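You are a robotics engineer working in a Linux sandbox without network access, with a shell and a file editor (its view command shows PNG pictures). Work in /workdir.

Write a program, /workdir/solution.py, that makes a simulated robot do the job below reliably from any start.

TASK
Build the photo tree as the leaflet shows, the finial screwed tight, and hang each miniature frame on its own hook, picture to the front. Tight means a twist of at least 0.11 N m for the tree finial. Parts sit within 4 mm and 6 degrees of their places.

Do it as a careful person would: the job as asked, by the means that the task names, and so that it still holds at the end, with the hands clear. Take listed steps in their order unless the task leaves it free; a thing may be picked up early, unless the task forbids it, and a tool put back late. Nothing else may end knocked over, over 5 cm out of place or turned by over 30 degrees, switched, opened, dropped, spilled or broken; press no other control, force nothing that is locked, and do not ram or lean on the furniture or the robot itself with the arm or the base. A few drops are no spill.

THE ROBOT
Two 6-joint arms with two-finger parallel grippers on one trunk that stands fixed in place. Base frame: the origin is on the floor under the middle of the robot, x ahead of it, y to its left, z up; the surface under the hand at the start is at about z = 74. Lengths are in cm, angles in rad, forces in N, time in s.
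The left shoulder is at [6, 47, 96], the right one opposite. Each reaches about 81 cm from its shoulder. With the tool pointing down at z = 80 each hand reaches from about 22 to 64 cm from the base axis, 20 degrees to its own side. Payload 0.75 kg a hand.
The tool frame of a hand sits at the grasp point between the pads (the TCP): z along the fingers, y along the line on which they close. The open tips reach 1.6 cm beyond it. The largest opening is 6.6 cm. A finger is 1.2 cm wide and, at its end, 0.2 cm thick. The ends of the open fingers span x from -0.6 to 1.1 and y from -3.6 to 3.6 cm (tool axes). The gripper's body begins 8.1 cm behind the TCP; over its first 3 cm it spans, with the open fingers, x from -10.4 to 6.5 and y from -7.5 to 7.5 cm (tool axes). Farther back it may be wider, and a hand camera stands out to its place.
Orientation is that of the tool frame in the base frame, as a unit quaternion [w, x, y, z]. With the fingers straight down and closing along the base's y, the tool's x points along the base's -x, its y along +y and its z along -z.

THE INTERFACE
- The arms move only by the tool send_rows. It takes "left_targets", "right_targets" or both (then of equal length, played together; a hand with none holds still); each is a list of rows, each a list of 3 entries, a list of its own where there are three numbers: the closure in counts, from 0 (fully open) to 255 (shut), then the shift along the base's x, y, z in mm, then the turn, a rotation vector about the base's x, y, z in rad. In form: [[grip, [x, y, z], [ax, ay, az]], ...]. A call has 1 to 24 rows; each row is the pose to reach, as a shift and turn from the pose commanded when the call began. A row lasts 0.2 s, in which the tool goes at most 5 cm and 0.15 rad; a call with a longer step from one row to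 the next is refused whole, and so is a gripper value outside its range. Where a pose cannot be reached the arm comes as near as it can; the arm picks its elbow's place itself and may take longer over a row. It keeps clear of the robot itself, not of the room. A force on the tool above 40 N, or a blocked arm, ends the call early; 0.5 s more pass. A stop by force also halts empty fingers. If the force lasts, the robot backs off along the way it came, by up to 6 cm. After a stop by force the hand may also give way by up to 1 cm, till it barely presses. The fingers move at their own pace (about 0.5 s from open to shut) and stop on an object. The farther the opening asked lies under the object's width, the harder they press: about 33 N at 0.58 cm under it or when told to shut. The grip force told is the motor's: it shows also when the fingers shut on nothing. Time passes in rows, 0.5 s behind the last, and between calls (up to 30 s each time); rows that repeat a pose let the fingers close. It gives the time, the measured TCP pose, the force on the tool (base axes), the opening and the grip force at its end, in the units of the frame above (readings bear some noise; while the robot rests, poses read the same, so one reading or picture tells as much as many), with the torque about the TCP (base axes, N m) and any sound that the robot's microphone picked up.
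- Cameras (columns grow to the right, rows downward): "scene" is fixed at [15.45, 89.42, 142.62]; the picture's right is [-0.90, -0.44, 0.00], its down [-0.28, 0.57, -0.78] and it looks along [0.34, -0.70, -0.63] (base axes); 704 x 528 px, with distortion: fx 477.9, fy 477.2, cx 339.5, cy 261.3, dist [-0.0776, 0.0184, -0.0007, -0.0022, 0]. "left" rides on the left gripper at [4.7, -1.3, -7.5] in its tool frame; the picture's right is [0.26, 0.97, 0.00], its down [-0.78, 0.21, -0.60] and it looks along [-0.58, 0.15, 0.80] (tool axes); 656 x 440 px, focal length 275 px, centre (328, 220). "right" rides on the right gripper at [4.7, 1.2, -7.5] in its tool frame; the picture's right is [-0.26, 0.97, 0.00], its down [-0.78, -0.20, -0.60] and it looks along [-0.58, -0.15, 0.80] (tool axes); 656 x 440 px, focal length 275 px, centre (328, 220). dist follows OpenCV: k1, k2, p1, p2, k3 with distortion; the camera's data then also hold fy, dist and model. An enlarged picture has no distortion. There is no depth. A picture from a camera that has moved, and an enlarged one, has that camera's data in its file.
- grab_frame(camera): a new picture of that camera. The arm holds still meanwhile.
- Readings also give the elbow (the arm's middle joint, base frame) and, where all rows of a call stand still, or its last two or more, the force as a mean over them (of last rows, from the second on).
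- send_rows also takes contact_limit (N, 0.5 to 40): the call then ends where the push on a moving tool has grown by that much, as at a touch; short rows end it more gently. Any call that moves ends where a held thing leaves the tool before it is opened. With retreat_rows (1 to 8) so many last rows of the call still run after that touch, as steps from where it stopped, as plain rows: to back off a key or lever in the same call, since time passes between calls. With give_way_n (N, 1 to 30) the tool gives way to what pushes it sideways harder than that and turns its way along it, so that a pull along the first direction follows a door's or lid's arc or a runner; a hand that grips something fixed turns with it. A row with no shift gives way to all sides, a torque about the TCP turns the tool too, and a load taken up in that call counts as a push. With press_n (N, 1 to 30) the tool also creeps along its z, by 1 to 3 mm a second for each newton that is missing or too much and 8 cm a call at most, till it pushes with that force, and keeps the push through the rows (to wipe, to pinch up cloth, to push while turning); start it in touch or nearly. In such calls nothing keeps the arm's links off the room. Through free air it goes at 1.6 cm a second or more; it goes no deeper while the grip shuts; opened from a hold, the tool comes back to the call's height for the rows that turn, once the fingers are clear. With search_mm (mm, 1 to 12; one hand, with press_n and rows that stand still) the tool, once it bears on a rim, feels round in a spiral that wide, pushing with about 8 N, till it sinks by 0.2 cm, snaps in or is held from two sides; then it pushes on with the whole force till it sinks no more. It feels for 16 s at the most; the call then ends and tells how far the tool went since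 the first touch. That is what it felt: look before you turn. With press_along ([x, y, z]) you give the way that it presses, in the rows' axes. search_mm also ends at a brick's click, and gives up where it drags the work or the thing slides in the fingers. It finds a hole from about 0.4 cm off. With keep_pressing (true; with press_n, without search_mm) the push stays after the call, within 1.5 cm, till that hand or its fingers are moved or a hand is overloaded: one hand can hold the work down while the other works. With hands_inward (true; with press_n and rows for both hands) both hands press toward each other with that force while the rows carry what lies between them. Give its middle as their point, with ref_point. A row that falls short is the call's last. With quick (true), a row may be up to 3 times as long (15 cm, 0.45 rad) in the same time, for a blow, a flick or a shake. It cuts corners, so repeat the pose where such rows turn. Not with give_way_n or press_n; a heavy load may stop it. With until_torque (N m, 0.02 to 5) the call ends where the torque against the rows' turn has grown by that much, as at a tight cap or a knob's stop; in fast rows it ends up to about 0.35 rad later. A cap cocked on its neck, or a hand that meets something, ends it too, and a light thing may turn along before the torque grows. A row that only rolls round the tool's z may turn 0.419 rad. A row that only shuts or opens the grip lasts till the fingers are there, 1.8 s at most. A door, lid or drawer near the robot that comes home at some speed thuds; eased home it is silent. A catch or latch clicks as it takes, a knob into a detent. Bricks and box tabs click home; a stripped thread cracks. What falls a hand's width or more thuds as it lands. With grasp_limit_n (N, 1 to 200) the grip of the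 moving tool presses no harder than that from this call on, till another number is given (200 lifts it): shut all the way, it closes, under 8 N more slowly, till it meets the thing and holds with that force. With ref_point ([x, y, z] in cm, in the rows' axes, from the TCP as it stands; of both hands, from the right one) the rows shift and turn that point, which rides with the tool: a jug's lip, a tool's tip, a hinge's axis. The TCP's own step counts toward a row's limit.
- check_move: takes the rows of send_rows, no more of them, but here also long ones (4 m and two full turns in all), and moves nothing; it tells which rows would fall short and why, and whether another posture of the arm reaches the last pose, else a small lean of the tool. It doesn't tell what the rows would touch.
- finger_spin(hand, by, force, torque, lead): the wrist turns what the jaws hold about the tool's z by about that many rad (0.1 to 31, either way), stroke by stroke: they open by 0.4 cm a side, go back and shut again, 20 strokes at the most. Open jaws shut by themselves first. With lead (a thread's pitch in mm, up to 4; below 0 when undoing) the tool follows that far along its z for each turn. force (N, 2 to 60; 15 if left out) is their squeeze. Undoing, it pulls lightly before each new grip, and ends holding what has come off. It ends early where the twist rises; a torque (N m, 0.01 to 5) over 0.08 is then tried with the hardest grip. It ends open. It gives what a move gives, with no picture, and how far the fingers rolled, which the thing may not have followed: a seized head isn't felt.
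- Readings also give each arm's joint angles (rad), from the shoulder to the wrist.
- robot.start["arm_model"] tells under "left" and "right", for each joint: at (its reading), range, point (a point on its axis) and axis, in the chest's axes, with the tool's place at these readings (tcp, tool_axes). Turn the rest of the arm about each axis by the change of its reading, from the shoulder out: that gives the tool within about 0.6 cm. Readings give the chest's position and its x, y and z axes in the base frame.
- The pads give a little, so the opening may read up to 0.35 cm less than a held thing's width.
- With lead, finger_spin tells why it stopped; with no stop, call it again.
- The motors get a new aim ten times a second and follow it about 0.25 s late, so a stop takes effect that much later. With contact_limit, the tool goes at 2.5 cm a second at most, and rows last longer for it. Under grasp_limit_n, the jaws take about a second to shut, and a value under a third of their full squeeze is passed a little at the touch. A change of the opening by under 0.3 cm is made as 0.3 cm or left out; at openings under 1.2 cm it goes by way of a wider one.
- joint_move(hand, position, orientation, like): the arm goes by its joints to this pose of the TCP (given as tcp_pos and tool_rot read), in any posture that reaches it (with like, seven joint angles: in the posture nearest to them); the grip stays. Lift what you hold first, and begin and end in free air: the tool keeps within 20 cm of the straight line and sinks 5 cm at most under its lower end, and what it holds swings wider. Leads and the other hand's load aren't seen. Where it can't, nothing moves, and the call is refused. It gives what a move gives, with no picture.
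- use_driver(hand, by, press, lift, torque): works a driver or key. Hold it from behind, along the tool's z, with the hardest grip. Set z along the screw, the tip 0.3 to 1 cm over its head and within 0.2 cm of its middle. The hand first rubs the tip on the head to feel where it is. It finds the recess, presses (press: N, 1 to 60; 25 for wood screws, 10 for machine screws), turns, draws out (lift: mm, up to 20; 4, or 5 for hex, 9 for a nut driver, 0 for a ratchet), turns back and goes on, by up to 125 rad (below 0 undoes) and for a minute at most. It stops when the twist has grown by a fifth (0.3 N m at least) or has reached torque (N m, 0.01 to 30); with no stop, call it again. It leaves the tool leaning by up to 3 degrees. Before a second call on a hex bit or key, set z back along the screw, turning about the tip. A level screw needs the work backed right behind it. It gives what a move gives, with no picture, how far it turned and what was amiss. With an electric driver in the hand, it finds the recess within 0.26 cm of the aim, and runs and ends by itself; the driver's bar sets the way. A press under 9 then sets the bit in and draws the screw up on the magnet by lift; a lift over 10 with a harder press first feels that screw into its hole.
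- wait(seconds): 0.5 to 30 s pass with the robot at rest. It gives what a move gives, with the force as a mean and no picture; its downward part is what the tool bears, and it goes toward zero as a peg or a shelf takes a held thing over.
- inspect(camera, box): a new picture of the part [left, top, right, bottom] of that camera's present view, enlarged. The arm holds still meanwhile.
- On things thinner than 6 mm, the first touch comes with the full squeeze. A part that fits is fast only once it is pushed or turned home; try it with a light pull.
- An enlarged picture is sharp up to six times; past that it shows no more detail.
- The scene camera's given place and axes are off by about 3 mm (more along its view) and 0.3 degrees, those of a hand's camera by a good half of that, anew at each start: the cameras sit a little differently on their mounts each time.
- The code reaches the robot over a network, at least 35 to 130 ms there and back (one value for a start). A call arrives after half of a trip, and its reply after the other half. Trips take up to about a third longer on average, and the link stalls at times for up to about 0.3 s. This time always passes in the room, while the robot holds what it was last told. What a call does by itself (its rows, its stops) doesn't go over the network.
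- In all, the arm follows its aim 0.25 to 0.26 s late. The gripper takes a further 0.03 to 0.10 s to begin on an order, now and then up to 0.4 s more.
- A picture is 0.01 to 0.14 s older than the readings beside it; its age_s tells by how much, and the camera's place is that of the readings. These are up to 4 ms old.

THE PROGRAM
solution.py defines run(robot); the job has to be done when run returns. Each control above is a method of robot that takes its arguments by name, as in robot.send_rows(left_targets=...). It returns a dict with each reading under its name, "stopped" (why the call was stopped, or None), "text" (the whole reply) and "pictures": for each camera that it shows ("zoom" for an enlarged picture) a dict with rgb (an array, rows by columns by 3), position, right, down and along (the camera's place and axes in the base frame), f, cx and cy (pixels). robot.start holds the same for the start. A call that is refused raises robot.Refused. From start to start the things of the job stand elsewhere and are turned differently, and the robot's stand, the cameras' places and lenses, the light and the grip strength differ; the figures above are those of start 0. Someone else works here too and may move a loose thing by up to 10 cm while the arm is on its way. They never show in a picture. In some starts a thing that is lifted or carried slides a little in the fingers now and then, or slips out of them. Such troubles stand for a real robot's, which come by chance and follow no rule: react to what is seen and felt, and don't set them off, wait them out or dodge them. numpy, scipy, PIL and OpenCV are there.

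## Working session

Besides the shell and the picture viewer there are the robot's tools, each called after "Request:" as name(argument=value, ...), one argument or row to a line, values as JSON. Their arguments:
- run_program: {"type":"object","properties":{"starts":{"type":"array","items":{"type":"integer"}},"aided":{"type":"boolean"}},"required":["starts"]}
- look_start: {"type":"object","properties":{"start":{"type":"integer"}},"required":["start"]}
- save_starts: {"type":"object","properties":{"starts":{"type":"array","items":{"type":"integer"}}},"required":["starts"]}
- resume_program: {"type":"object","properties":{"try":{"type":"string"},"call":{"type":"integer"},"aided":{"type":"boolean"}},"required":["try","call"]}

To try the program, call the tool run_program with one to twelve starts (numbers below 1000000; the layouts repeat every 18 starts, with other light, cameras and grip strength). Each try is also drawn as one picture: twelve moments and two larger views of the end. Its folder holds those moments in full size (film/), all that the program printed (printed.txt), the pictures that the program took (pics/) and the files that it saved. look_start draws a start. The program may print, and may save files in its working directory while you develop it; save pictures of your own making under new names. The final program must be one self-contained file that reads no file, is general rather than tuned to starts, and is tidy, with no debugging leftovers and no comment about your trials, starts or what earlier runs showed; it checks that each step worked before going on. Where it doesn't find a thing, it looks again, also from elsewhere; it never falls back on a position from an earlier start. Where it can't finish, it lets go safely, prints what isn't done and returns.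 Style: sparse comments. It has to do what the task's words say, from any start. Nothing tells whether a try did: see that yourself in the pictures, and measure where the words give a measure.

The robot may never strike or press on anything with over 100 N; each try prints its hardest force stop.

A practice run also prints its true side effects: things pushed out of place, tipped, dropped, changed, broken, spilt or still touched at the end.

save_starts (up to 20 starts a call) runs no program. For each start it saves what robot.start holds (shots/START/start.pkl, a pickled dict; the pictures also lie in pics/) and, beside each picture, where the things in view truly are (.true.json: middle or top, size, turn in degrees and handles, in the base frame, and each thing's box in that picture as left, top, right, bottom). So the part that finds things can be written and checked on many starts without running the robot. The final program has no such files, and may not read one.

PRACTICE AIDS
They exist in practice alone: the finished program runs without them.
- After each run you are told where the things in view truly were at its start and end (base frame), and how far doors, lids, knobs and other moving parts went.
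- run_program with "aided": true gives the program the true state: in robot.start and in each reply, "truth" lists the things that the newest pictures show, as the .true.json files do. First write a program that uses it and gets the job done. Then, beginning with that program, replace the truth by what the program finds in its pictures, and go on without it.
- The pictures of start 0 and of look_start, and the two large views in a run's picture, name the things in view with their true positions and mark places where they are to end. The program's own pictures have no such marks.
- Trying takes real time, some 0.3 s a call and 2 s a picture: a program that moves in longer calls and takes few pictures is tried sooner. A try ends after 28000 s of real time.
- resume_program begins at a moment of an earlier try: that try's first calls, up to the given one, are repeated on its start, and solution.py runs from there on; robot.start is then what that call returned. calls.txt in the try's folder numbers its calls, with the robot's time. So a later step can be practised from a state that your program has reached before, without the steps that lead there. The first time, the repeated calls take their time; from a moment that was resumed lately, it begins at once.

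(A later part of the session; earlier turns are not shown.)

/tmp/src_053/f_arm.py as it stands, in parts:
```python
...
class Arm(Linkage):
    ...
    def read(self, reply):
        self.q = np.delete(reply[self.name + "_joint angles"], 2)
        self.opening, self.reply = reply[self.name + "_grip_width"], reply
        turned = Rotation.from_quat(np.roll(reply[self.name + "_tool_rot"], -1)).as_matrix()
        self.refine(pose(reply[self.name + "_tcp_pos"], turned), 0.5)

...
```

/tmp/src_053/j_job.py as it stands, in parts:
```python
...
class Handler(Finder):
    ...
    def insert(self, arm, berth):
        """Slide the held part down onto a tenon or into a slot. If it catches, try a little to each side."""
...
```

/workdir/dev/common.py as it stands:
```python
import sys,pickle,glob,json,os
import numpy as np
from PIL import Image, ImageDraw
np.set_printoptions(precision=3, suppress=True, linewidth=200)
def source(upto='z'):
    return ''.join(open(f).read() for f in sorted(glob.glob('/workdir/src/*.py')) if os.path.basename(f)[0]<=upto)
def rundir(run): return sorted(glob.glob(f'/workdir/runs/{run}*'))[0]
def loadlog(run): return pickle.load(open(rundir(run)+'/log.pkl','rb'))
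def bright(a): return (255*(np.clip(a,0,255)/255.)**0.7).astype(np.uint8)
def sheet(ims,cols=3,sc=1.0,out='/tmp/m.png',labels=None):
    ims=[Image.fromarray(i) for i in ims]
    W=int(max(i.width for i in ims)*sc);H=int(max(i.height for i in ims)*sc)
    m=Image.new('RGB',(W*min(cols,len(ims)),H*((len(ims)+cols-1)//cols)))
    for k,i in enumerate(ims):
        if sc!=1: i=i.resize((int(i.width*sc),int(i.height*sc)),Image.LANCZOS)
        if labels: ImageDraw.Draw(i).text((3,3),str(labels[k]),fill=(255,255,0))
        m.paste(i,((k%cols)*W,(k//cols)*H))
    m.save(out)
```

View /tmp/m.png

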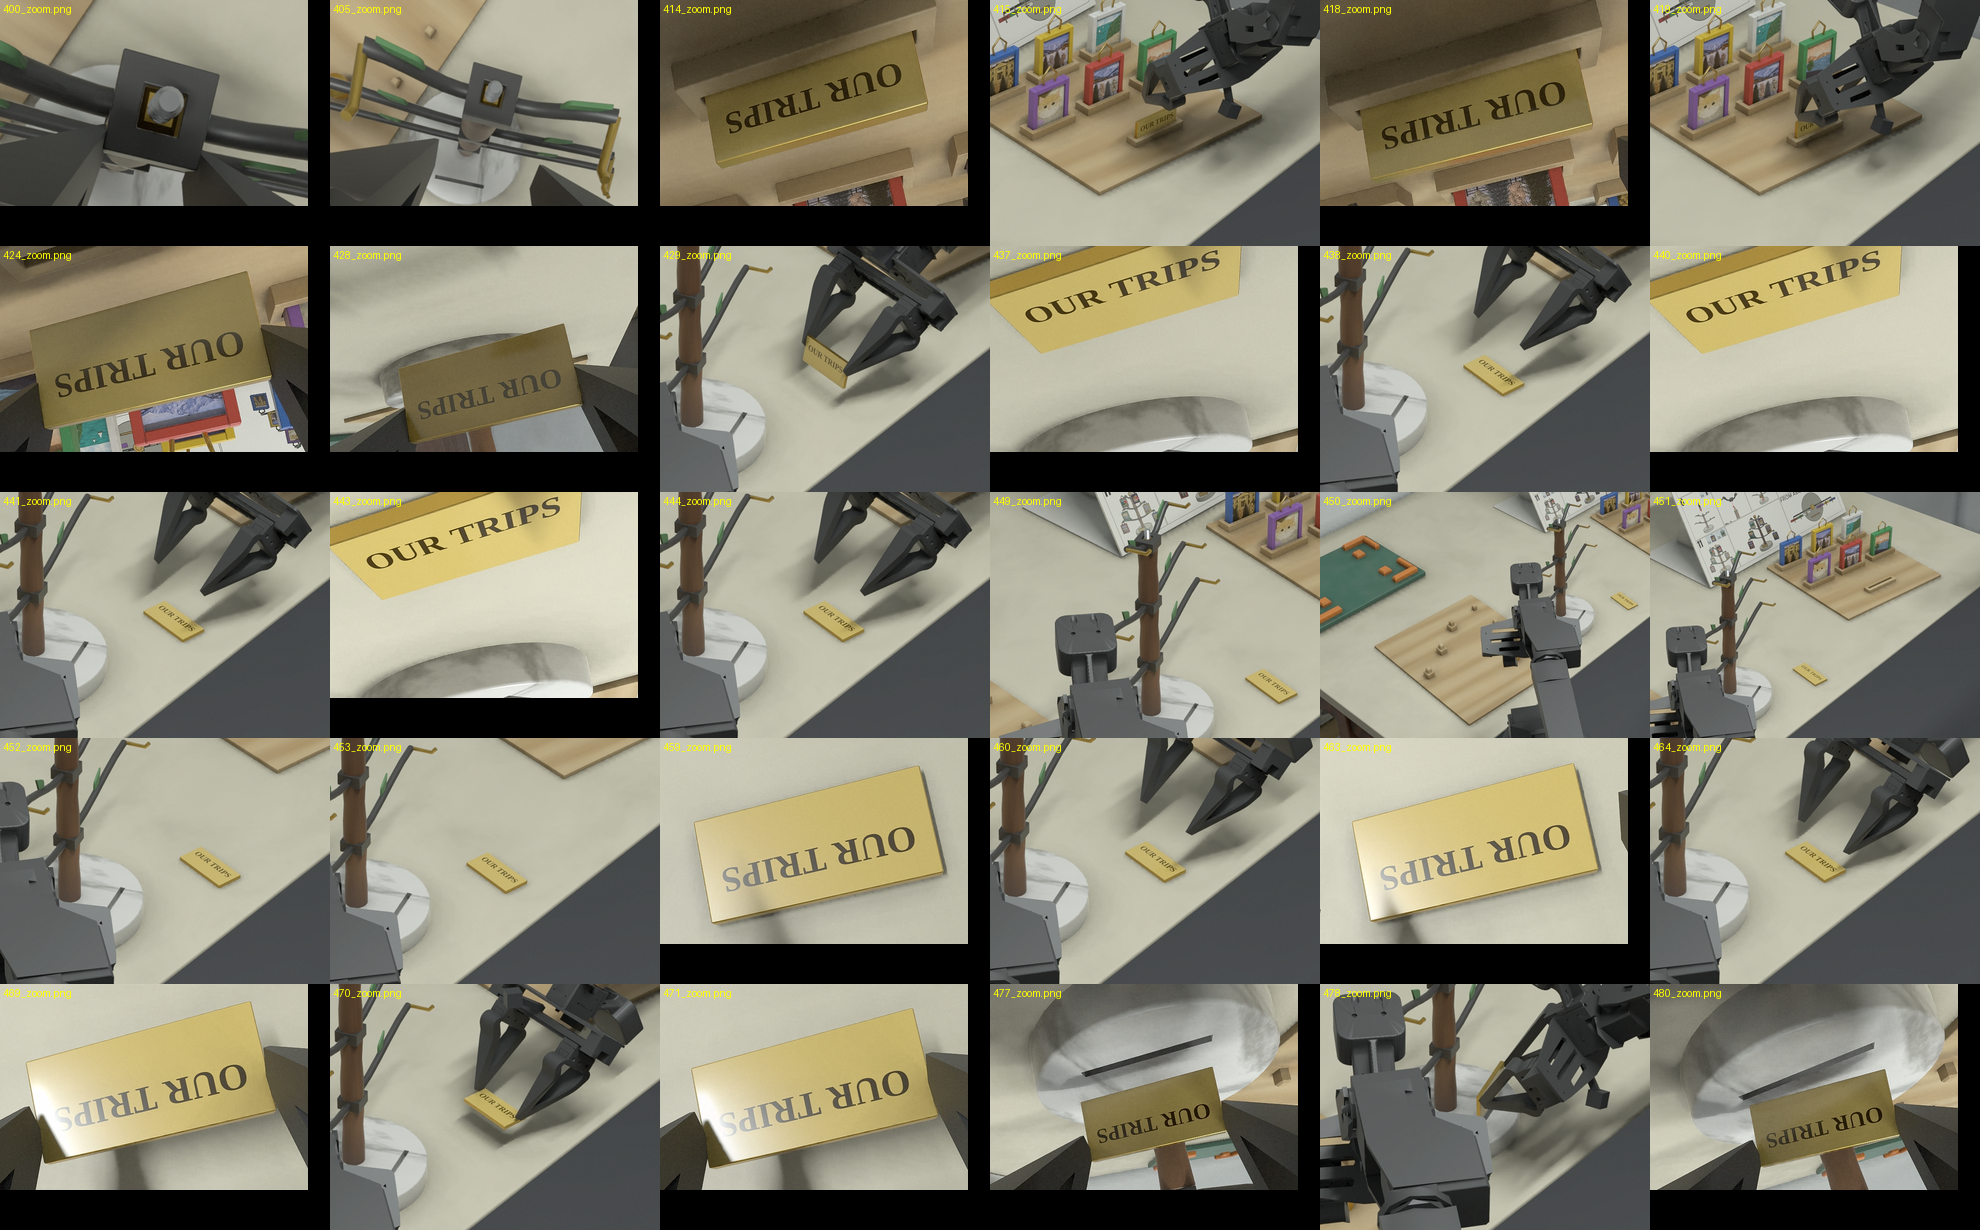

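```bash
cd /workdir; cat > /tmp/s110.py <<'E'
import sys; sys.path.insert(0,'dev')
from common import *
d='runs/053_start110'
fs=sorted(glob.glob(d+'/pics/*.png'),key=lambda f:int(os.path.basename(f).split('_')[0]))
n=lambda f:int(os.path.basename(f).split('_')[0])
fs=[f for f in fs if (485<=n(f)<=540 or n(f)>975) and 'zoom' in f]
print(len(fs))
sheet([bright(np.array(Image.open(f).convert('RGB'))) for f in fs],5,0.55,'/tmp/m.png',[os.path.basename(f) for f in fs])
E
python3 /tmp/s110.py; cat /tmp/judge.py | head -40
```

```text
24
import numpy as np
# order: lower, long, upper, middle, threaded, short, plate, red, blue, green, yellow, white, purple (x,y,yaw); finial xy; foot yaw if told
R={
87:([(36.0,3.6,-66),(35.2,3.3,-67),(36.0,3.6,-67),(35.2,3.3,-68),(36.0,3.6,-66),(35.1,3.3,-69),(32.0,2.1,-69),(29.6,16.1,-68),(40.1,-9.8,-67),(31.3,11.9,-68),(38.7,-5.6,-68),(33.0,7.8,-69),(36.5,-1.6,-69)],(35.9,3.6),None),
88:([(39.6,12.9,-65),(38.8,12.6,-66),(39.6,12.9,-65),(38.8,12.6,-67),(39.6,13.0,-65),(38.7,12.6,-68),(35.8,11.2,-65),(32.6,25.2,-66),(44.3,-0.3,-66),(34.7,21.1,-66),(42.1,3.7,-66),(36.5,17.1,-68),(40.1,7.8,-69)],(39.6,12.9),None),
89:([(36.1,7.1,-70),(35.2,6.8,-70),(36.1,7.1,-70),(35.2,6.8,-73),(36.1,7.1,-68),(35.2,6.8,-71),(32.1,5.7,-70),(30.2,19.8,-70),(39.4,-6.6,-70),(32.0,15.7,-71),(37.6,-2.4,-73),(33.2,11.3,-70),(36.4,1.9,-72)],(36.0,7.0),None),
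90:([(38.2,8.1,-71),(37.3,7.8,-71),(38.2,8.1,-67),(37.4,7.8,-70),(38.2,8.1,-67),(37.4,7.8,-70),(34.2,6.7,-71),(32.8,21.0,-73),(41.4,-5.7,-72),(33.8,16.6,-70),(40.3,-1.3,-70),(35.4,12.3,-70),(38.6,2.9,-70)],(38.2,8.1),-71),
91:([(37.7,8.3,-72),(36.8,8.0,-71),(37.7,8.3,-71),(36.8,8.0,-71),(37.7,8.3,-68),(36.8,8.0,-71),(33.7,6.9,-71),(32.1,21.1,-71),(41.0,-5.4,-71),(33.3,16.8,-71),(39.5,-1.2,-72),(34.8,12.6,-71),(37.9,3.1,-72)],(37.7,8.3),None),
93:([(39.4,12.5,-65),(38.6,12.1,-64),(39.4,12.5,-65),(38.6,12.1,-66),(39.4,12.4,-64),(38.6,12.1,-66),(35.6,10.6,-64),(32.1,24.5,-63),(44.7,-0.5,-64),(34.4,20.6,-66),(42.0,3.2,-66),(36.4,16.6,-66),(40.1,7.3,-66)],(39.4,12.4),-64),
94:([(36.2,6.5,-70),(35.4,6.1,-70),(36.2,6.4,-67),(35.4,6.1,-70),(36.2,6.4,-66),(35.4,6.1,-68),(32.3,5.1,-71),(30.4,19.2,-71),(39.8,-7.1,-70),(31.7,14.9,-70),(38.2,-2.9,-70),(33.2,10.6,-69),(36.7,1.3,-69)],(36.2,6.4),None),
96:([(37.2,7.9,-68),(36.4,7.6,-69),(37.2,7.9,-65),(36.4,7.5,-68),(37.2,7.8,-65),(36.4,7.5,-68),(33.3,6.4,-69),(30.9,20.5,-69),(41.1,-5.6,-68),(32.5,16.2,-68),(39.6,-1.4,-68),(34.1,12.0,-69),(37.9,2.7,-68)],(37.2,7.8),-69),
101:([(38.2,8.5,-72),(37.4,8.2,-71),(38.2,8.5,-71),(37.3,8.2,-72),(38.2,8.4,-69),(37.3,8.1,-72),(34.3,7.0,-71),(32.8,21.3,-71),(41.5,-5.2,-71),(34.0,17.1,-68),(40.0,-0.9,-72),(35.5,12.8,-71),(38.4,3.2,-72)],(38.2,8.4),-70),
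102:([(41.5,10.7,-63),(40.7,10.3,-65),(41.5,10.7,-61),(40.7,10.3,-65),(41.4,10.7,-60),(40.6,10.3,-63),(37.7,8.8,-63),(34.3,22.9,-65),(46.2,-2.5,-65),(36.3,18.8,-64),(44.4,1.6,-65),(38.1,14.7,-63),(42.4,5.6,-63)],(41.4,10.7),-63),
103:([(37.2,8.5,-70),(36.4,8.1,-69),(37.2,8.5,-69),(36.4,8.2,-69),(37.2,8.5,-69),(36.3,8.2,-72),(33.3,7.1,-69),(31.3,21.2,-70),(41.0,-5.1,-69),(32.6,16.9,-69),(39.5,-0.8,-69),(34.5,12.9,-73),(37.5,3.3,-73)],(37.2,8.5),-70),
104:([(41.1,9.7,-65),(40.3,9.3,-65),(41.1,9.7,-66),(40.3,9.3,-67),(41.1,9.7,-63),(40.3,9.3,-66),(37.3,8.0,-65),(34.1,21.9,-64),(46.0,-3.5,-65),(36.3,17.9,-67),(43.7,0.4,-69),(37.9,13.7,-66),(42.1,4.6,-66)],(41.1,9.7),-66)}
def rot(a): a=np.radians(a); return np.array([[np.cos(a),-np.sin(a)],[np.sin(a),np.cos(a)]])
nom=[(0,0),(0,-.89),(0,0),(0,-.89),(0,0),(0,-.89),(0,-4.2),(-14,-1.3),(14,-1.3),(-9.5,-1.3),(9.5,-1.3),(-5,-1.3),(5,-1.3)]
for s,(P,fin,fy) in R.items():
    P=np.array(P); fy=fy or P[6,2]; c=P[0,:2]
    stem=[np.linalg.norm(P[i,:2]-c-rot(fy)@nom[i]) for i in range(7)]+[np.linalg.norm(fin-c)]
    hook=[np.linalg.norm(P[i,:2]-P[b,:2]-rot(P[b,2])@(np.array(nom[i])-nom[b])) for i,b in zip(range(7,13),(1,1,3,3,5,5))]
    print(s,'stem/plate mm %.1f'%(10*max(stem)),'yaw to foot %d'%abs(P[:,2]-fy).max(),'| frames to own hook mm',np.round(10*np.array(hook)))
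```

View /tmp/m.png

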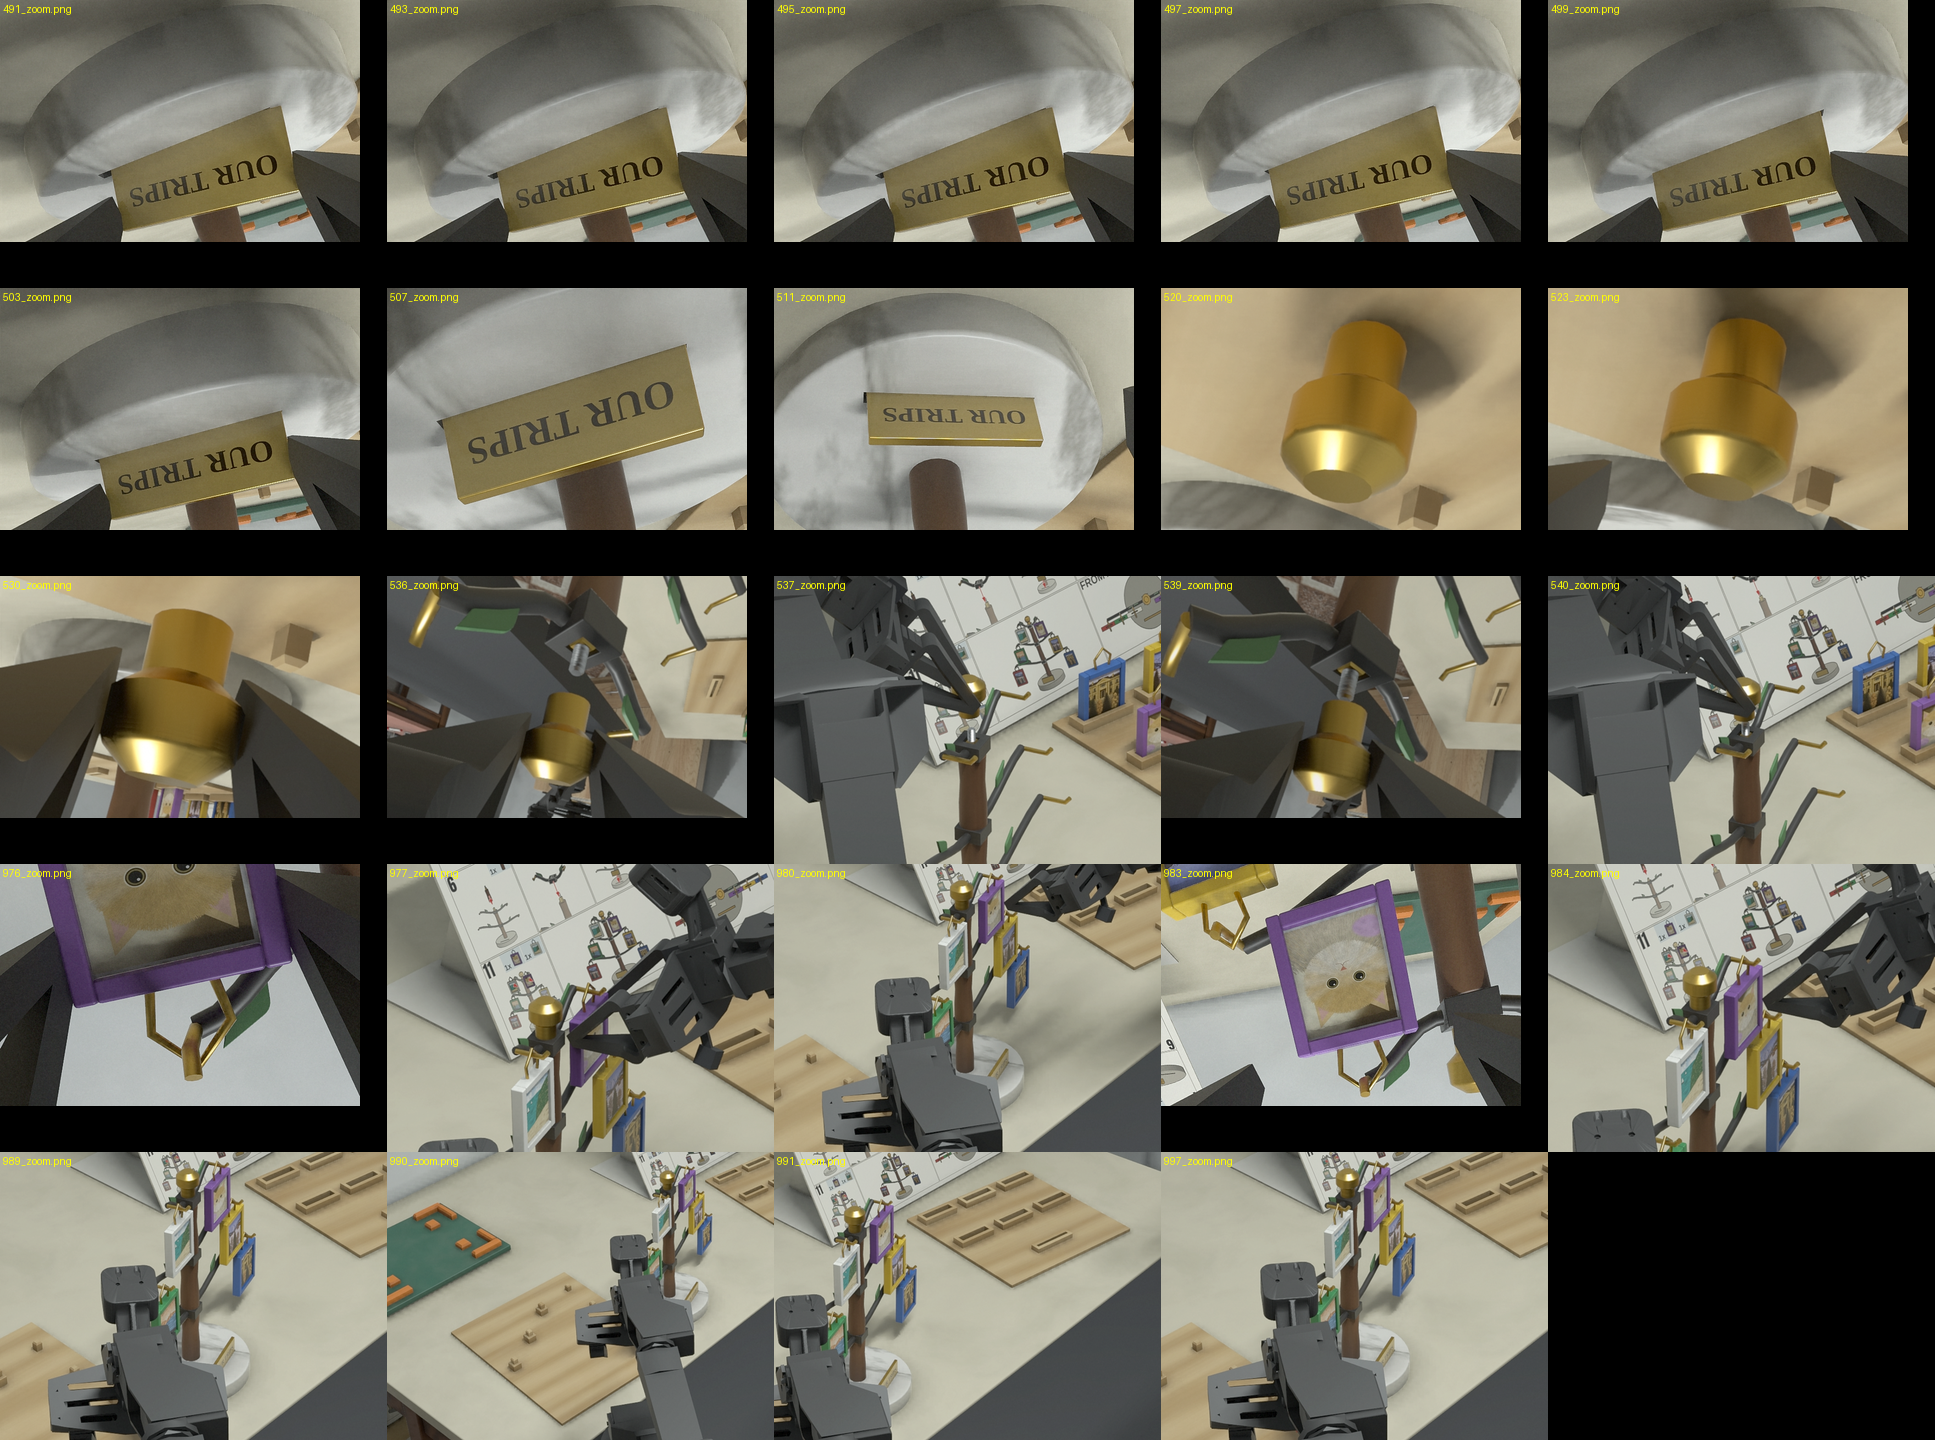

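```bash
cd /workdir; cat > /tmp/s110.py <<'E'
import sys; sys.path.insert(0,'dev')
from common import *
d='runs/053_start110/pics/'
fs=[d+f for f in ('428_zoom.png','429_zoom.png','994_left.png')]
sheet([bright(np.array(Image.open(f).convert('RGB'))) for f in fs],3,0.95,'/tmp/m.png',[os.path.basename(f) for f in fs])
for f in fs[:2]: print(open(f[:-4]+'.json').read())
d='runs/053_start115'
n=lambda f:int(os.path.basename(f).split('_')[0])
fs=sorted(glob.glob(d+'/pics/*zoom.png'),key=n)
print([n(f) for f in fs][150:260])
fs=[f for f in fs if 440<=n(f)<=600][:42]
sheet([bright(np.array(Image.open(f).convert('RGB'))) for f in fs],7,0.4,'/tmp/m2.png',[os.path.basename(f) for f in fs])
E
python3 /tmp/s110.py; cat src/h_plan.py
```

```text
{"position": [30.08, -15.57, 80.11], "right": [-0.9251, 0.3367, 0.1759], "down": [0.1346, -0.1425, 0.9806], "along": [0.3552, 0.9308, 0.0864], "f": 595.3, "cx": 345.3, "cy": 435.7, "age_s": 0.039}
{"position": [-57.34, 111.95, 184.88], "right": [-0.7573, -0.653, 0.0], "down": [-0.3633, 0.4214, -0.8309], "along": [0.5426, -0.6293, -0.5564], "f": 4001.0, "cx": 134.1, "cy": 79.2, "age_s": 0.094}
[480, 481, 482, 483, 484, 485, 486, 487, 488, 490, 491, 492, 493, 494, 495, 496, 497, 501, 502, 510, 511, 514, 515, 518, 519, 524, 530, 531, 539, 540, 548, 551, 557, 563, 572, 582, 583, 586, 596, 600, 601, 605, 606, 616, 617, 621, 622, 625, 626, 629, 630, 641, 642, 654, 655, 665, 666, 680, 681, 696, 697, 707, 708, 734, 735, 759, 760, 785, 786, 796, 799, 803, 806, 817, 818, 822, 823, 829, 830, 834, 835, 837, 838, 840, 841, 845, 846, 849, 853, 854, 862, 863, 867, 873, 875, 878, 881, 882, 884, 885, 889, 891, 894, 897, 898, 907, 908, 911, 912, 919]
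# ---------------------------------------------------------------- grasps and where parts may rest

BACK_OFF = 4.5


def backed(T, distance):
    """Tool poses drawn back from a grasp. Near the table they rise steeply, as the robot's platform may be behind."""
    up = (Z - T[..., :3, 1] * T[..., 2:3, 1]) * 2 * (T[..., 2:3, 3] < TABLE + 7)
    out = T.copy()
    out[..., :3, 3] += distance * unit(up - T[..., :3, 2])
    return out


class Grasp:
    """A tool pose in a part's axes. A positive pitch puts the hand's camera on the lower side."""

    def __init__(self, point, closing, down, pitch, width, cost, spare=1.6, pinch=PINCH, firm=True):
        self.T = pointing(point, down, closing) @ turn(Y, -pitch) @ pose(-pinch)
        self.width, self.cost, self.wide, self.firm = width, cost, min(width + spare, OPEN), firm


class Berth:
    """A seat, in its owner's axes, with the shifts that lead a part from there into free air."""

    def __init__(self, kind, owner, seat, way, cost=0.0, depth=0.0, pivot=None):
        self.kind, self.owner, self.seat, self.shifts, self.cost, self.depth = kind, owner, seat, way, cost, depth
        self.pivot, self.back = pivot, 2.6 if kind == "stud" else BACK_OFF

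    @property
    def base(self):
        return plumb(self.owner.T, self.pivot)

    @property
    def T(self):
        return self.base @ self.seat

    @property
    def way(self):
        return [self.base @ pose(d) @ self.seat for d in self.shifts]


def peg(owner, seat, depth, cost=0.0):
    return Berth("peg", owner, seat, [Z * (depth + 2.0)], cost, depth)


def stud(trunk):
    """The finial slides half way down its stud before the thread takes."""
    return Berth("stud", trunk, shift(z=TRUNK_TOP + HUB_TOP + 0.5), [Z * 2.0], depth=0.5)


def hook(branch, side):
    x, z = KNOTS[branch.name][-1]
    prong, way = np.array([side * x, -1.3, z]), [Z * 1.05, np.array([0, -3.4, 1.05])]
    return Berth("hook", branch, pose(prong - Z * 7.415), way, pivot=prong)


def around(axis, start, step=15):
    return [rot(axis * a * DEG) @ start for a in range(0, 360, step)]


def makeshifts(points, closings, width):
    """Grasps from all sides. They serve to move a part that lies badly to where it can be taken properly."""
    return [Grasp(point, way * c, down, 0, width, 4.5, 1.3, firm=False) for point, c in itertools.product(points, closings)
            for way in (-1, 1) for down in around(c, pointing(point, c)[:3, 0], 12)]


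def trunk_grasps(part):
    low = 6.56 if part.model is THREADED_TRUNK else 7.05
    out = [Grasp(Z * (low + np.cos((abs(p) - 45) * DEG) * 0.71), c, -Z, p, 0.9, abs(p - 25) / 25)
           for c in around(Z, X, 90) for p in range(-45, 61, 10)]
    if tilt_of(part.T) > 30:
        across = unit(cross(part.T[2, :3], Z))
        out += makeshifts([Z * 5.2, Z * 3.5, Z * 1.2], [rot(Z * a * DEG) @ across for a in (-20, 0, 20)], 2.05)
    return out


def branch_grasps(part):
    out = [Grasp(Z * 0.78, c, -Z, p, 2.19, abs(p - 5) / 25) for c in (Y, -Y) for p in range(-50, 51, 10)]
    out += [Grasp(Z * 0.78, rot(Z * a * DEG) @ c, -Z, p, 2.4, 4, 1.9, firm=False)
            for c in (Y, -Y) for a in (-20, 20) for p in range(-50, 51, 10)]
    out += makeshifts([(0, -0.6, 0.6), (0, 0.6, 0.6)], [Z], HUB_TOP)
    # The hub's cheeks, beside the rods.
    for side, c, angle in itertools.product((-1, 1), (X, -X), np.arange(-84, 85, 12) * DEG):
        sin, cos = np.sin(angle), np.cos(angle)
        point = (0, side * (1 + abs(sin) + cos) / 2, 0.6 + 0.2 * sin)
        out.append(Grasp(point, c, (0, -side * cos, -sin), 0, 2.19, 4, 1.3))
    (x0, z0), (x1, z1), (x, z) = KNOTS[part.name]
    for side in (-1, 1):
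        if part.name == "short":
            # Its leaf lies on the rod, so the fingers must close nearly across the leaf.
            along = unit(np.array([side * (x1 - x0), 0, z1 - z0]))
            out += makeshifts([(side * (x0 + x1) / 2, 0, (z0 + z1) / 2)], [rot(along * a * DEG) @ Y for a in (-16, 0, 16)], 0.69)
            out += makeshifts([(side * x, -1.25, z)], [rot(Y * a * DEG) @ X for a in (-30, -15, 0, 15, 30)], 0.38)
        else:
            along = unit(np.array([side * (x0 - 0.9), 0, z0 - 0.6]))
            out += makeshifts([(side * (x0 / 2 + 0.65), 0, z0 / 2 + 0.3)], around(along, Y, 20)[:9], 0.69)
    return out


def finial_grasps(part):
    start = unit(cross(part.T[2, :3], Z)) if tilt_of(part.T) > 20 else X
    return makeshifts([Z * 1.5], [Z], 3.0) + [Grasp(Z * 2.0, c, -Z, p, 2.56, min(abs(p) / 15, 2), pinch=Z * 0.7)
                                              for c in around(Z, start, 30) for p in range(-180, 180, 6)]


def edge_grasps(height, width, cost):
    return [Grasp(Z * height, -way * X, -Z, way * p, width, cost + min(abs(p - 40) / 40, 2) + (way < 0) * 0.5)
            for way in (1, -1) for p in range(-180, 180, 6)]


def frame_grasps(part):
    out = edge_grasps(4.6, 5.2, 0) + edge_grasps(3.6, 5.2, 0.5)
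    if part.tumbled:
        out += makeshifts([Z * 1.2], [X], 5.2) + makeshifts(grid((-1.9, 1.9), [0], [2.9]), [Z], 5.8)
        out += makeshifts(grid((-1.9, 1.9), [0], (0.8, 5.0)), [Y], 0.92)
    return out


def plate_grasps(part):
    out = [Grasp((x, 0, 2.15), c, -Z, p, 0.36, 1.5) for x in (-2, 0, 2) for c in (Y, -Y) for p in range(-45, 46, 15)]
    if part.tumbled:
        out += makeshifts(grid((-2.2, 0, 2.2), [0], [1.4]), [Z], 2.8) + makeshifts(grid((-2.2, 2.2), [0], (0.65, 2.15)), [Y], 0.36)
    return edge_grasps(2.05, 6.0, 0) + out


def foot_grasps(part):
    sides = [(c, 0.9, 0) for c in around(Z, X, 90)] + [(c, 1.2, 6) for c in around(Z, unit(X + Y), 90)]
    return [Grasp(Z * 2.85, c, -Z, p, width, cost + abs(p) / 30, firm=not cost) for c, width, cost in sides for p in range(-40, 61, 10)]


def grasps_of(part):
    """The grasps for a part as it lies, raised a little where the fingertips would reach under it.

    Those cost more that have failed, or from which the hand's camera sees the part edge on."""
    kinds = {"trunk": trunk_grasps, "branch": branch_grasps, "finial": finial_grasps, "frame": frame_grasps,
             "plate": plate_grasps, "foot": foot_grasps}
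    grasps, up = kinds[part.kind](part), part.T[2, :3]
    floor = (part.model.points @ up).min() + 0.14
    for grasp in grasps:
        lack = floor - (apply(grasp.T, finger_model(round(grasp.wide, 1)).points) @ up).min()
        if 0 < lack < 0.65:
            grasp.T, grasp.cost = pose(up * lack) @ grasp.T, grasp.cost + 4 * lack
        eye = apply(grasp.T, HAND_EYE)
        aside = {"finial": norm(eye[:2]), "frame": abs(eye[1]), "plate": abs(eye[1])}.get(part.kind, np.inf)
        grasp.cost += 6 * (aside < 3) + 3 * sum(abs(T - grasp.T).max() < 0.3 for T in part.failed)
    return grasps


class Planner:
    """Finds the grasps and resting places by which a part gets from where it is to one of its goals."""

    def __init__(self, site, part, holder=None):
        self.part, self.holder = part, holder
        self.rooms = {arm: Room(site, arm, [part]) for arm in site.arms}
        for arm, room in self.rooms.items():
            other = site.other(arm)
            room.other = other.balls(other.rest if other is holder else other.parked())
        self.options = list(itertools.product(site.arms, filter(self.fits, grasps_of(part))))
        if holder:
            self.options.append((holder, holder.grasp))
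            holder.grasp.T = inv(part.local)

    def fits(self, grasp):
        cloud = apply(inv(grasp.T), self.part.model.cloud)
        shapes = ((finger_model(round(grasp.wide, 1)), 0.08), (finger_model(round(grasp.width, 1)), -0.25), (palm_model(1), 0.08))
        return all(model.clearance(cloud, 1) >= least for model, least in shapes)

    def rough(self, berth):
        """The cost of each grasp at this berth, from reach and the table alone."""
        cost = np.empty(len(self.options))
        for arm in self.rooms:
            mine = np.array([a is arm for a, _ in self.options])
            G = np.array([g.T for a, g in self.options if a is arm])
            tool = berth.T @ G
            strain = np.max([arm.strain(T) for T in (tool, backed(tool, berth.back), berth.way[-1] @ G)], 0).min(-1)
            up, wide = tool[:, 2, :3], np.array([g.wide for a, g in self.options if a is arm])
            lowest = np.minimum((up @ palm_model(arm.side).points.T).min(1) - 0.4,
                                (up @ finger_model(0.0).points.T).min(1) - abs(up[:, 1]) * wide / 2) + tool[:, 2, 3]
            cost[mine] = np.where((lowest > TABLE - 0.1) & (up[:, 2] < 0.55), strain + 6 * np.maximum(tool[:, 2, 2], 0), np.inf)
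        return cost + berth.cost + [g.cost / 2 + 16 * (berth.kind != "table" and not g.firm) for _, g in self.options]

    def squeeze(self, berth, arm, grasp):
        """The added cost for tight room at this berth, infinite where the hand does not fit."""
        room, tool = self.rooms[arm], berth.T @ grasp.T
        wide, shut = finger_model(round(grasp.wide, 1)), finger_model(round(grasp.width, 1))
        tips, body, held = 0.6, 1.5, arm is self.holder and grasp is arm.grasp
        poses, cloud = [(wide, backed(tool, back)) for back in (0, 1, 2, berth.back)], apply(berth.T, self.part.model.cloud)
        if not held and any(wide.clearance(apply(inv(T), cloud), 1) < 0.08 for _, T in poses):
            return np.inf
        for a, b in zip([berth.T] + berth.way, berth.way):
            poses += [(shut, (a + (b - a) * t) @ grasp.T) for t in (0.5, 1)]
        tools = np.array([T for _, T in poses])
        if np.isinf(arm.strain(tools).max(0)).all():
            return np.inf
        for (model, T), angles in zip(poses, arm.angles(tools)):
            tips, body = min(tips, room.clearance(model, T, 0.6)), min(body, room.body(angles[0], 1.5))
            if tips < 0.08 - 0.15 * held or body < 0.25 - 0.15 * held:
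                return np.inf
        return 3 * (0.6 - tips) + 2 * (1.5 - body)

    def plan(self, start, goals, stops=(), hops=1):
        """The first arm and grasp, the berth to bring the part to, and the whole cost. None if there is no way."""
        berths = ([start] if start else []) + list(goals) + list(stops)
        first, last = int(bool(start)), int(bool(start)) + len(goals)
        cost, checked = np.array([self.rough(b) for b in berths]), set()
        held = np.r_[np.full(len(self.options) - 1, np.inf), 0]
        for _ in range(1500):
            taken, left = [cost[0] if start else held], []
            for _ in range(hops):
                left.append(taken[-1] + cost)
                arrival = left[-1][last:].min(1, initial=np.inf)[:, None] + 4
                taken.append((arrival + cost[last:]).min(0, initial=np.inf))
            hop = int(np.argmin([total[first:last].min() for total in left]))
            b = first + left[hop][first:last].min(1).argmin()
            if not np.isfinite(left[hop][b].min()):
                return None
            edges, whole = [], left[hop][b].min()
            for k in range(hop, -1, -1):
                g, target = left[k][b].argmin(), b
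                b = last + (left[k - 1][last:].min(1) + cost[last:, g]).argmin() if k else 0
                edges += [(target, g)] + ([(b, g)] if k or start else [])
            fresh = [edge for edge in edges if edge not in checked]
            if not fresh:
                return *self.options[g], berths[target], whole
            for b, g in fresh:
                cost[b, g] += self.squeeze(berths[b], *self.options[g])
                checked.add((b, g))
        return None
```

View /tmp/m.png

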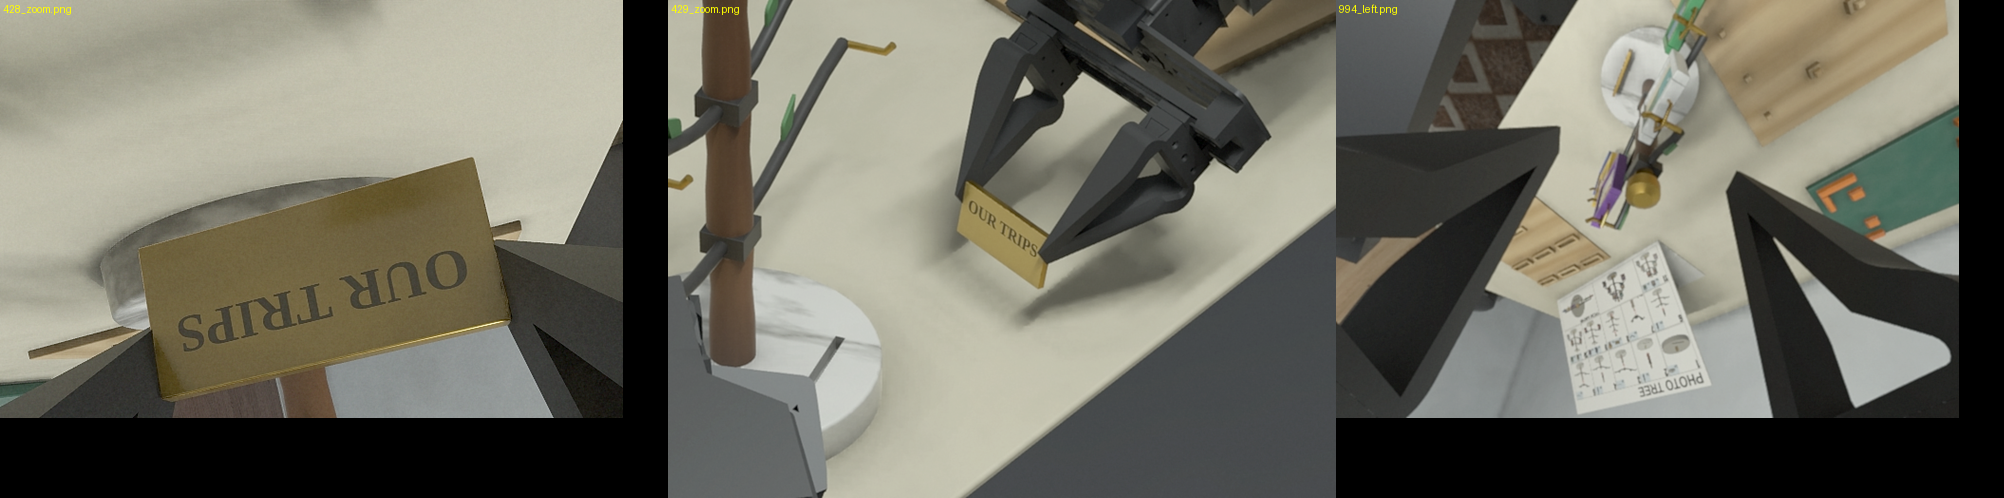

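View /tmp/m2.png

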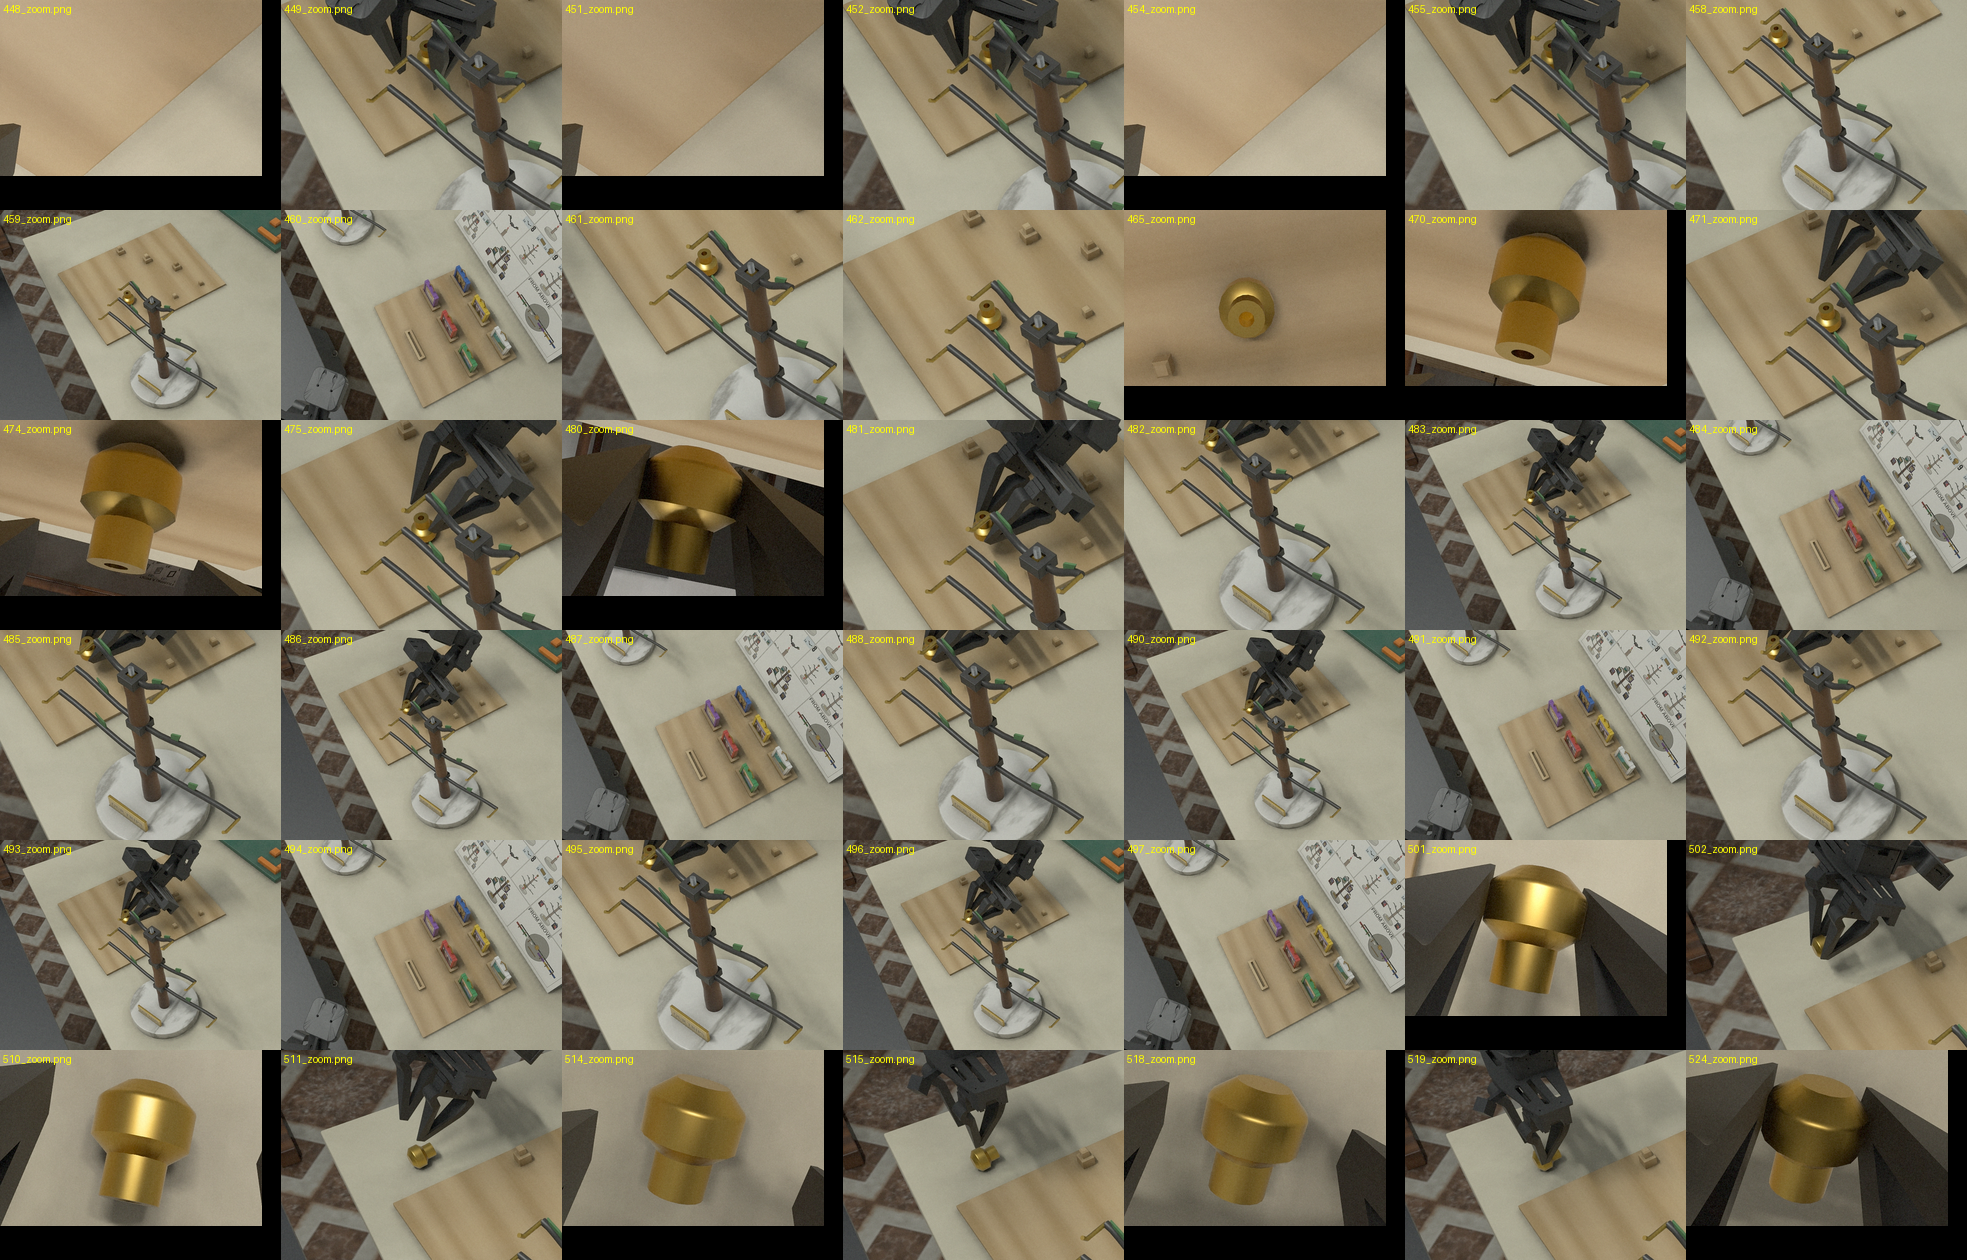

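```bash
cd /workdir; cat dev/stuck.py; cat dev/ed.py; ls runs/051_start83 runs/046* runs/047* | head -60; sed -n 1,60p src/a_geom.py
```

```text
import sys,types,time,re; sys.path.insert(0,'/workdir/dev')
from make import *
exec(build())
def job_at(run,label):
    d=rundir(run); c=int(re.search(r'\[(\d+)\] SNAP '+label+r'\s*\n',open(d+'/notes.txt').read()).group(1))
    job=_load(pickle.load(open(d+'/fits.pkl','rb'))[2][c],types.SimpleNamespace())
    for a in job.arms: a.q=a.rest; a.frames=None
    return job
def chain(job,part,goals):
    stops=[]; s=part.name[:6]+':'; c0=None
    for _ in range(10):
        f=job.plan(part,goals,stops)
        if not f:
            for a in job.arms: a.held=None; a.q=a.rest; a.frames=None
            return s+'NONE'
        arm,g,b,c=f; c0=c if c0 is None else c0
        if arm.held is not part:
            T=job.berth_of(part).way[-1]@g.T; arm.q=arm.posture(T,arm.strain(T).argmin()); arm.frames=None; o=job.other(arm); o.q=o.rest; o.frames=None
            part.parent,part.local,part.pivot=arm,inv(g.T),None; arm.held,arm.grasp=part,g; s+=arm.name[0].upper()+('%.1f'%g.width if g.firm else '~%.1f'%g.width)
        else:
            job.place(part,b.owner,b.seat,np.zeros(6),b); arm.held=None; arm.q=arm.rest; arm.frames=None
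            if b in goals: break
            s+='-'+b.kind[0]+('%d'%tilt_of(b.T) if b.kind=='table' else '')+'(%d,%d)-'%tuple(b.T[:2,3])
    return s+' %.1f'%c0
def lay(job,part,xy,yaw,R):
    T=turn(Z,yaw)@rest_on(part.model,R); c=apply(T,part.model.centre)
    job.place(part,None,shift(xy[0]-c[0],xy[1]-c[1],TABLE)@T,np.zeros(6)); part.tumbled=part.kind in('plate','frame')
def diag(job,part,b):
    P=Planner(job,part); r=P.rough(b); ok=np.flatnonzero(np.isfinite(r)); out={}
    for a in job.arms:
        mine=[i for i in ok if P.options[i][0] is a]; sq=np.array([P.squeeze(b,*P.options[i]) for i in mine])
        out[a.name]=(len(mine),int(np.isfinite(sq).sum()),round(float(min((r[mine]+sq),default=np.inf)),1) if mine else None)
    return len(P.options),out
def sub(path, a, b, n=1):
    path = path if '/' in path else __import__('glob').glob('/workdir/src/' + path + '_*')[0]
    s = open(path).read(); assert a in s, (path, a[:80]); open(path, 'w').write(s.replace(a, b, n))
def cut(path, a, b, new):
    """replace from the start of a up to the start of b"""
    path = path if '/' in path else __import__('glob').glob('/workdir/src/' + path + '_*')[0]
    s = open(path).read(); i = s.index(a); j = s.index(b, i + 1) if b else len(s); open(path, 'w').write(s[:i] + new + s[j:])
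runs/046_start54:
calls.txt
film
film.png
fits.pkl
log.pkl
notes.txt
pics
printed.txt
solution.py

runs/046_start55:
calls.txt
film
film.png
fits.pkl
log.pkl
notes.txt
pics
printed.txt
solution.py

runs/046_start56:
calls.txt
film
film.png
fits.pkl
log.pkl
notes.txt
pics
printed.txt
solution.py

runs/046_start58:
calls.txt
film
film.png
fits.pkl
log.pkl
notes.txt
pics
printed.txt
solution.py

runs/046_start64:
calls.txt
film
film.png
fits.pkl
log.pkl
notes.txt
pics
printed.txt
solution.py

runs/046_start67:
calls.txt
film
film.png
fits.pkl
"""Builds the photo tree with two soft arms, guided by fitting part models to camera edges."""
import contextlib
import copy
import itertools
from functools import cached_property, lru_cache

import cv2
import numpy as np
from scipy.linalg import block_diag
from scipy.optimize import linear_sum_assignment, lsq_linear
from scipy.spatial import ConvexHull, cKDTree
from scipy.spatial.distance import cdist
from scipy.spatial.transform import Rotation

# Lengths are in cm. Poses are 4x4 matrices. A part's own axes: x right, y back, z up.
TABLE = 74.0
X, Y, Z = np.eye(3)
NEXT = np.array([1, 2, 0])
DEG = np.pi / 180
RANDOM = np.random.default_rng(0)


class Trouble(Exception):
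    """A step did not work."""


class Stopped(Trouble):
    """The robot ended a move early."""


class Missing(Trouble):
    """A thing is not where it was thought to be."""

    def __str__(self):
        return f"the {self.args[0].name} has to be found again"


class Unseen(Trouble):
    """A search for a thing has failed."""


# ---------------------------------------------------------------- geometry

def rot(v):
    return cv2.Rodrigues(np.asarray(v, float))[0]


def rotvec(R):
    return Rotation.from_matrix(R[:3, :3]).as_rotvec()


def pose(p=(0, 0, 0), R=None):
    T = np.eye(4)
    T[:3, 3] = p
    if R is not None:
        T[:3, :3] = R[:3, :3]
    return T


def shift(x=0.0, y=0.0, z=0.0):
```

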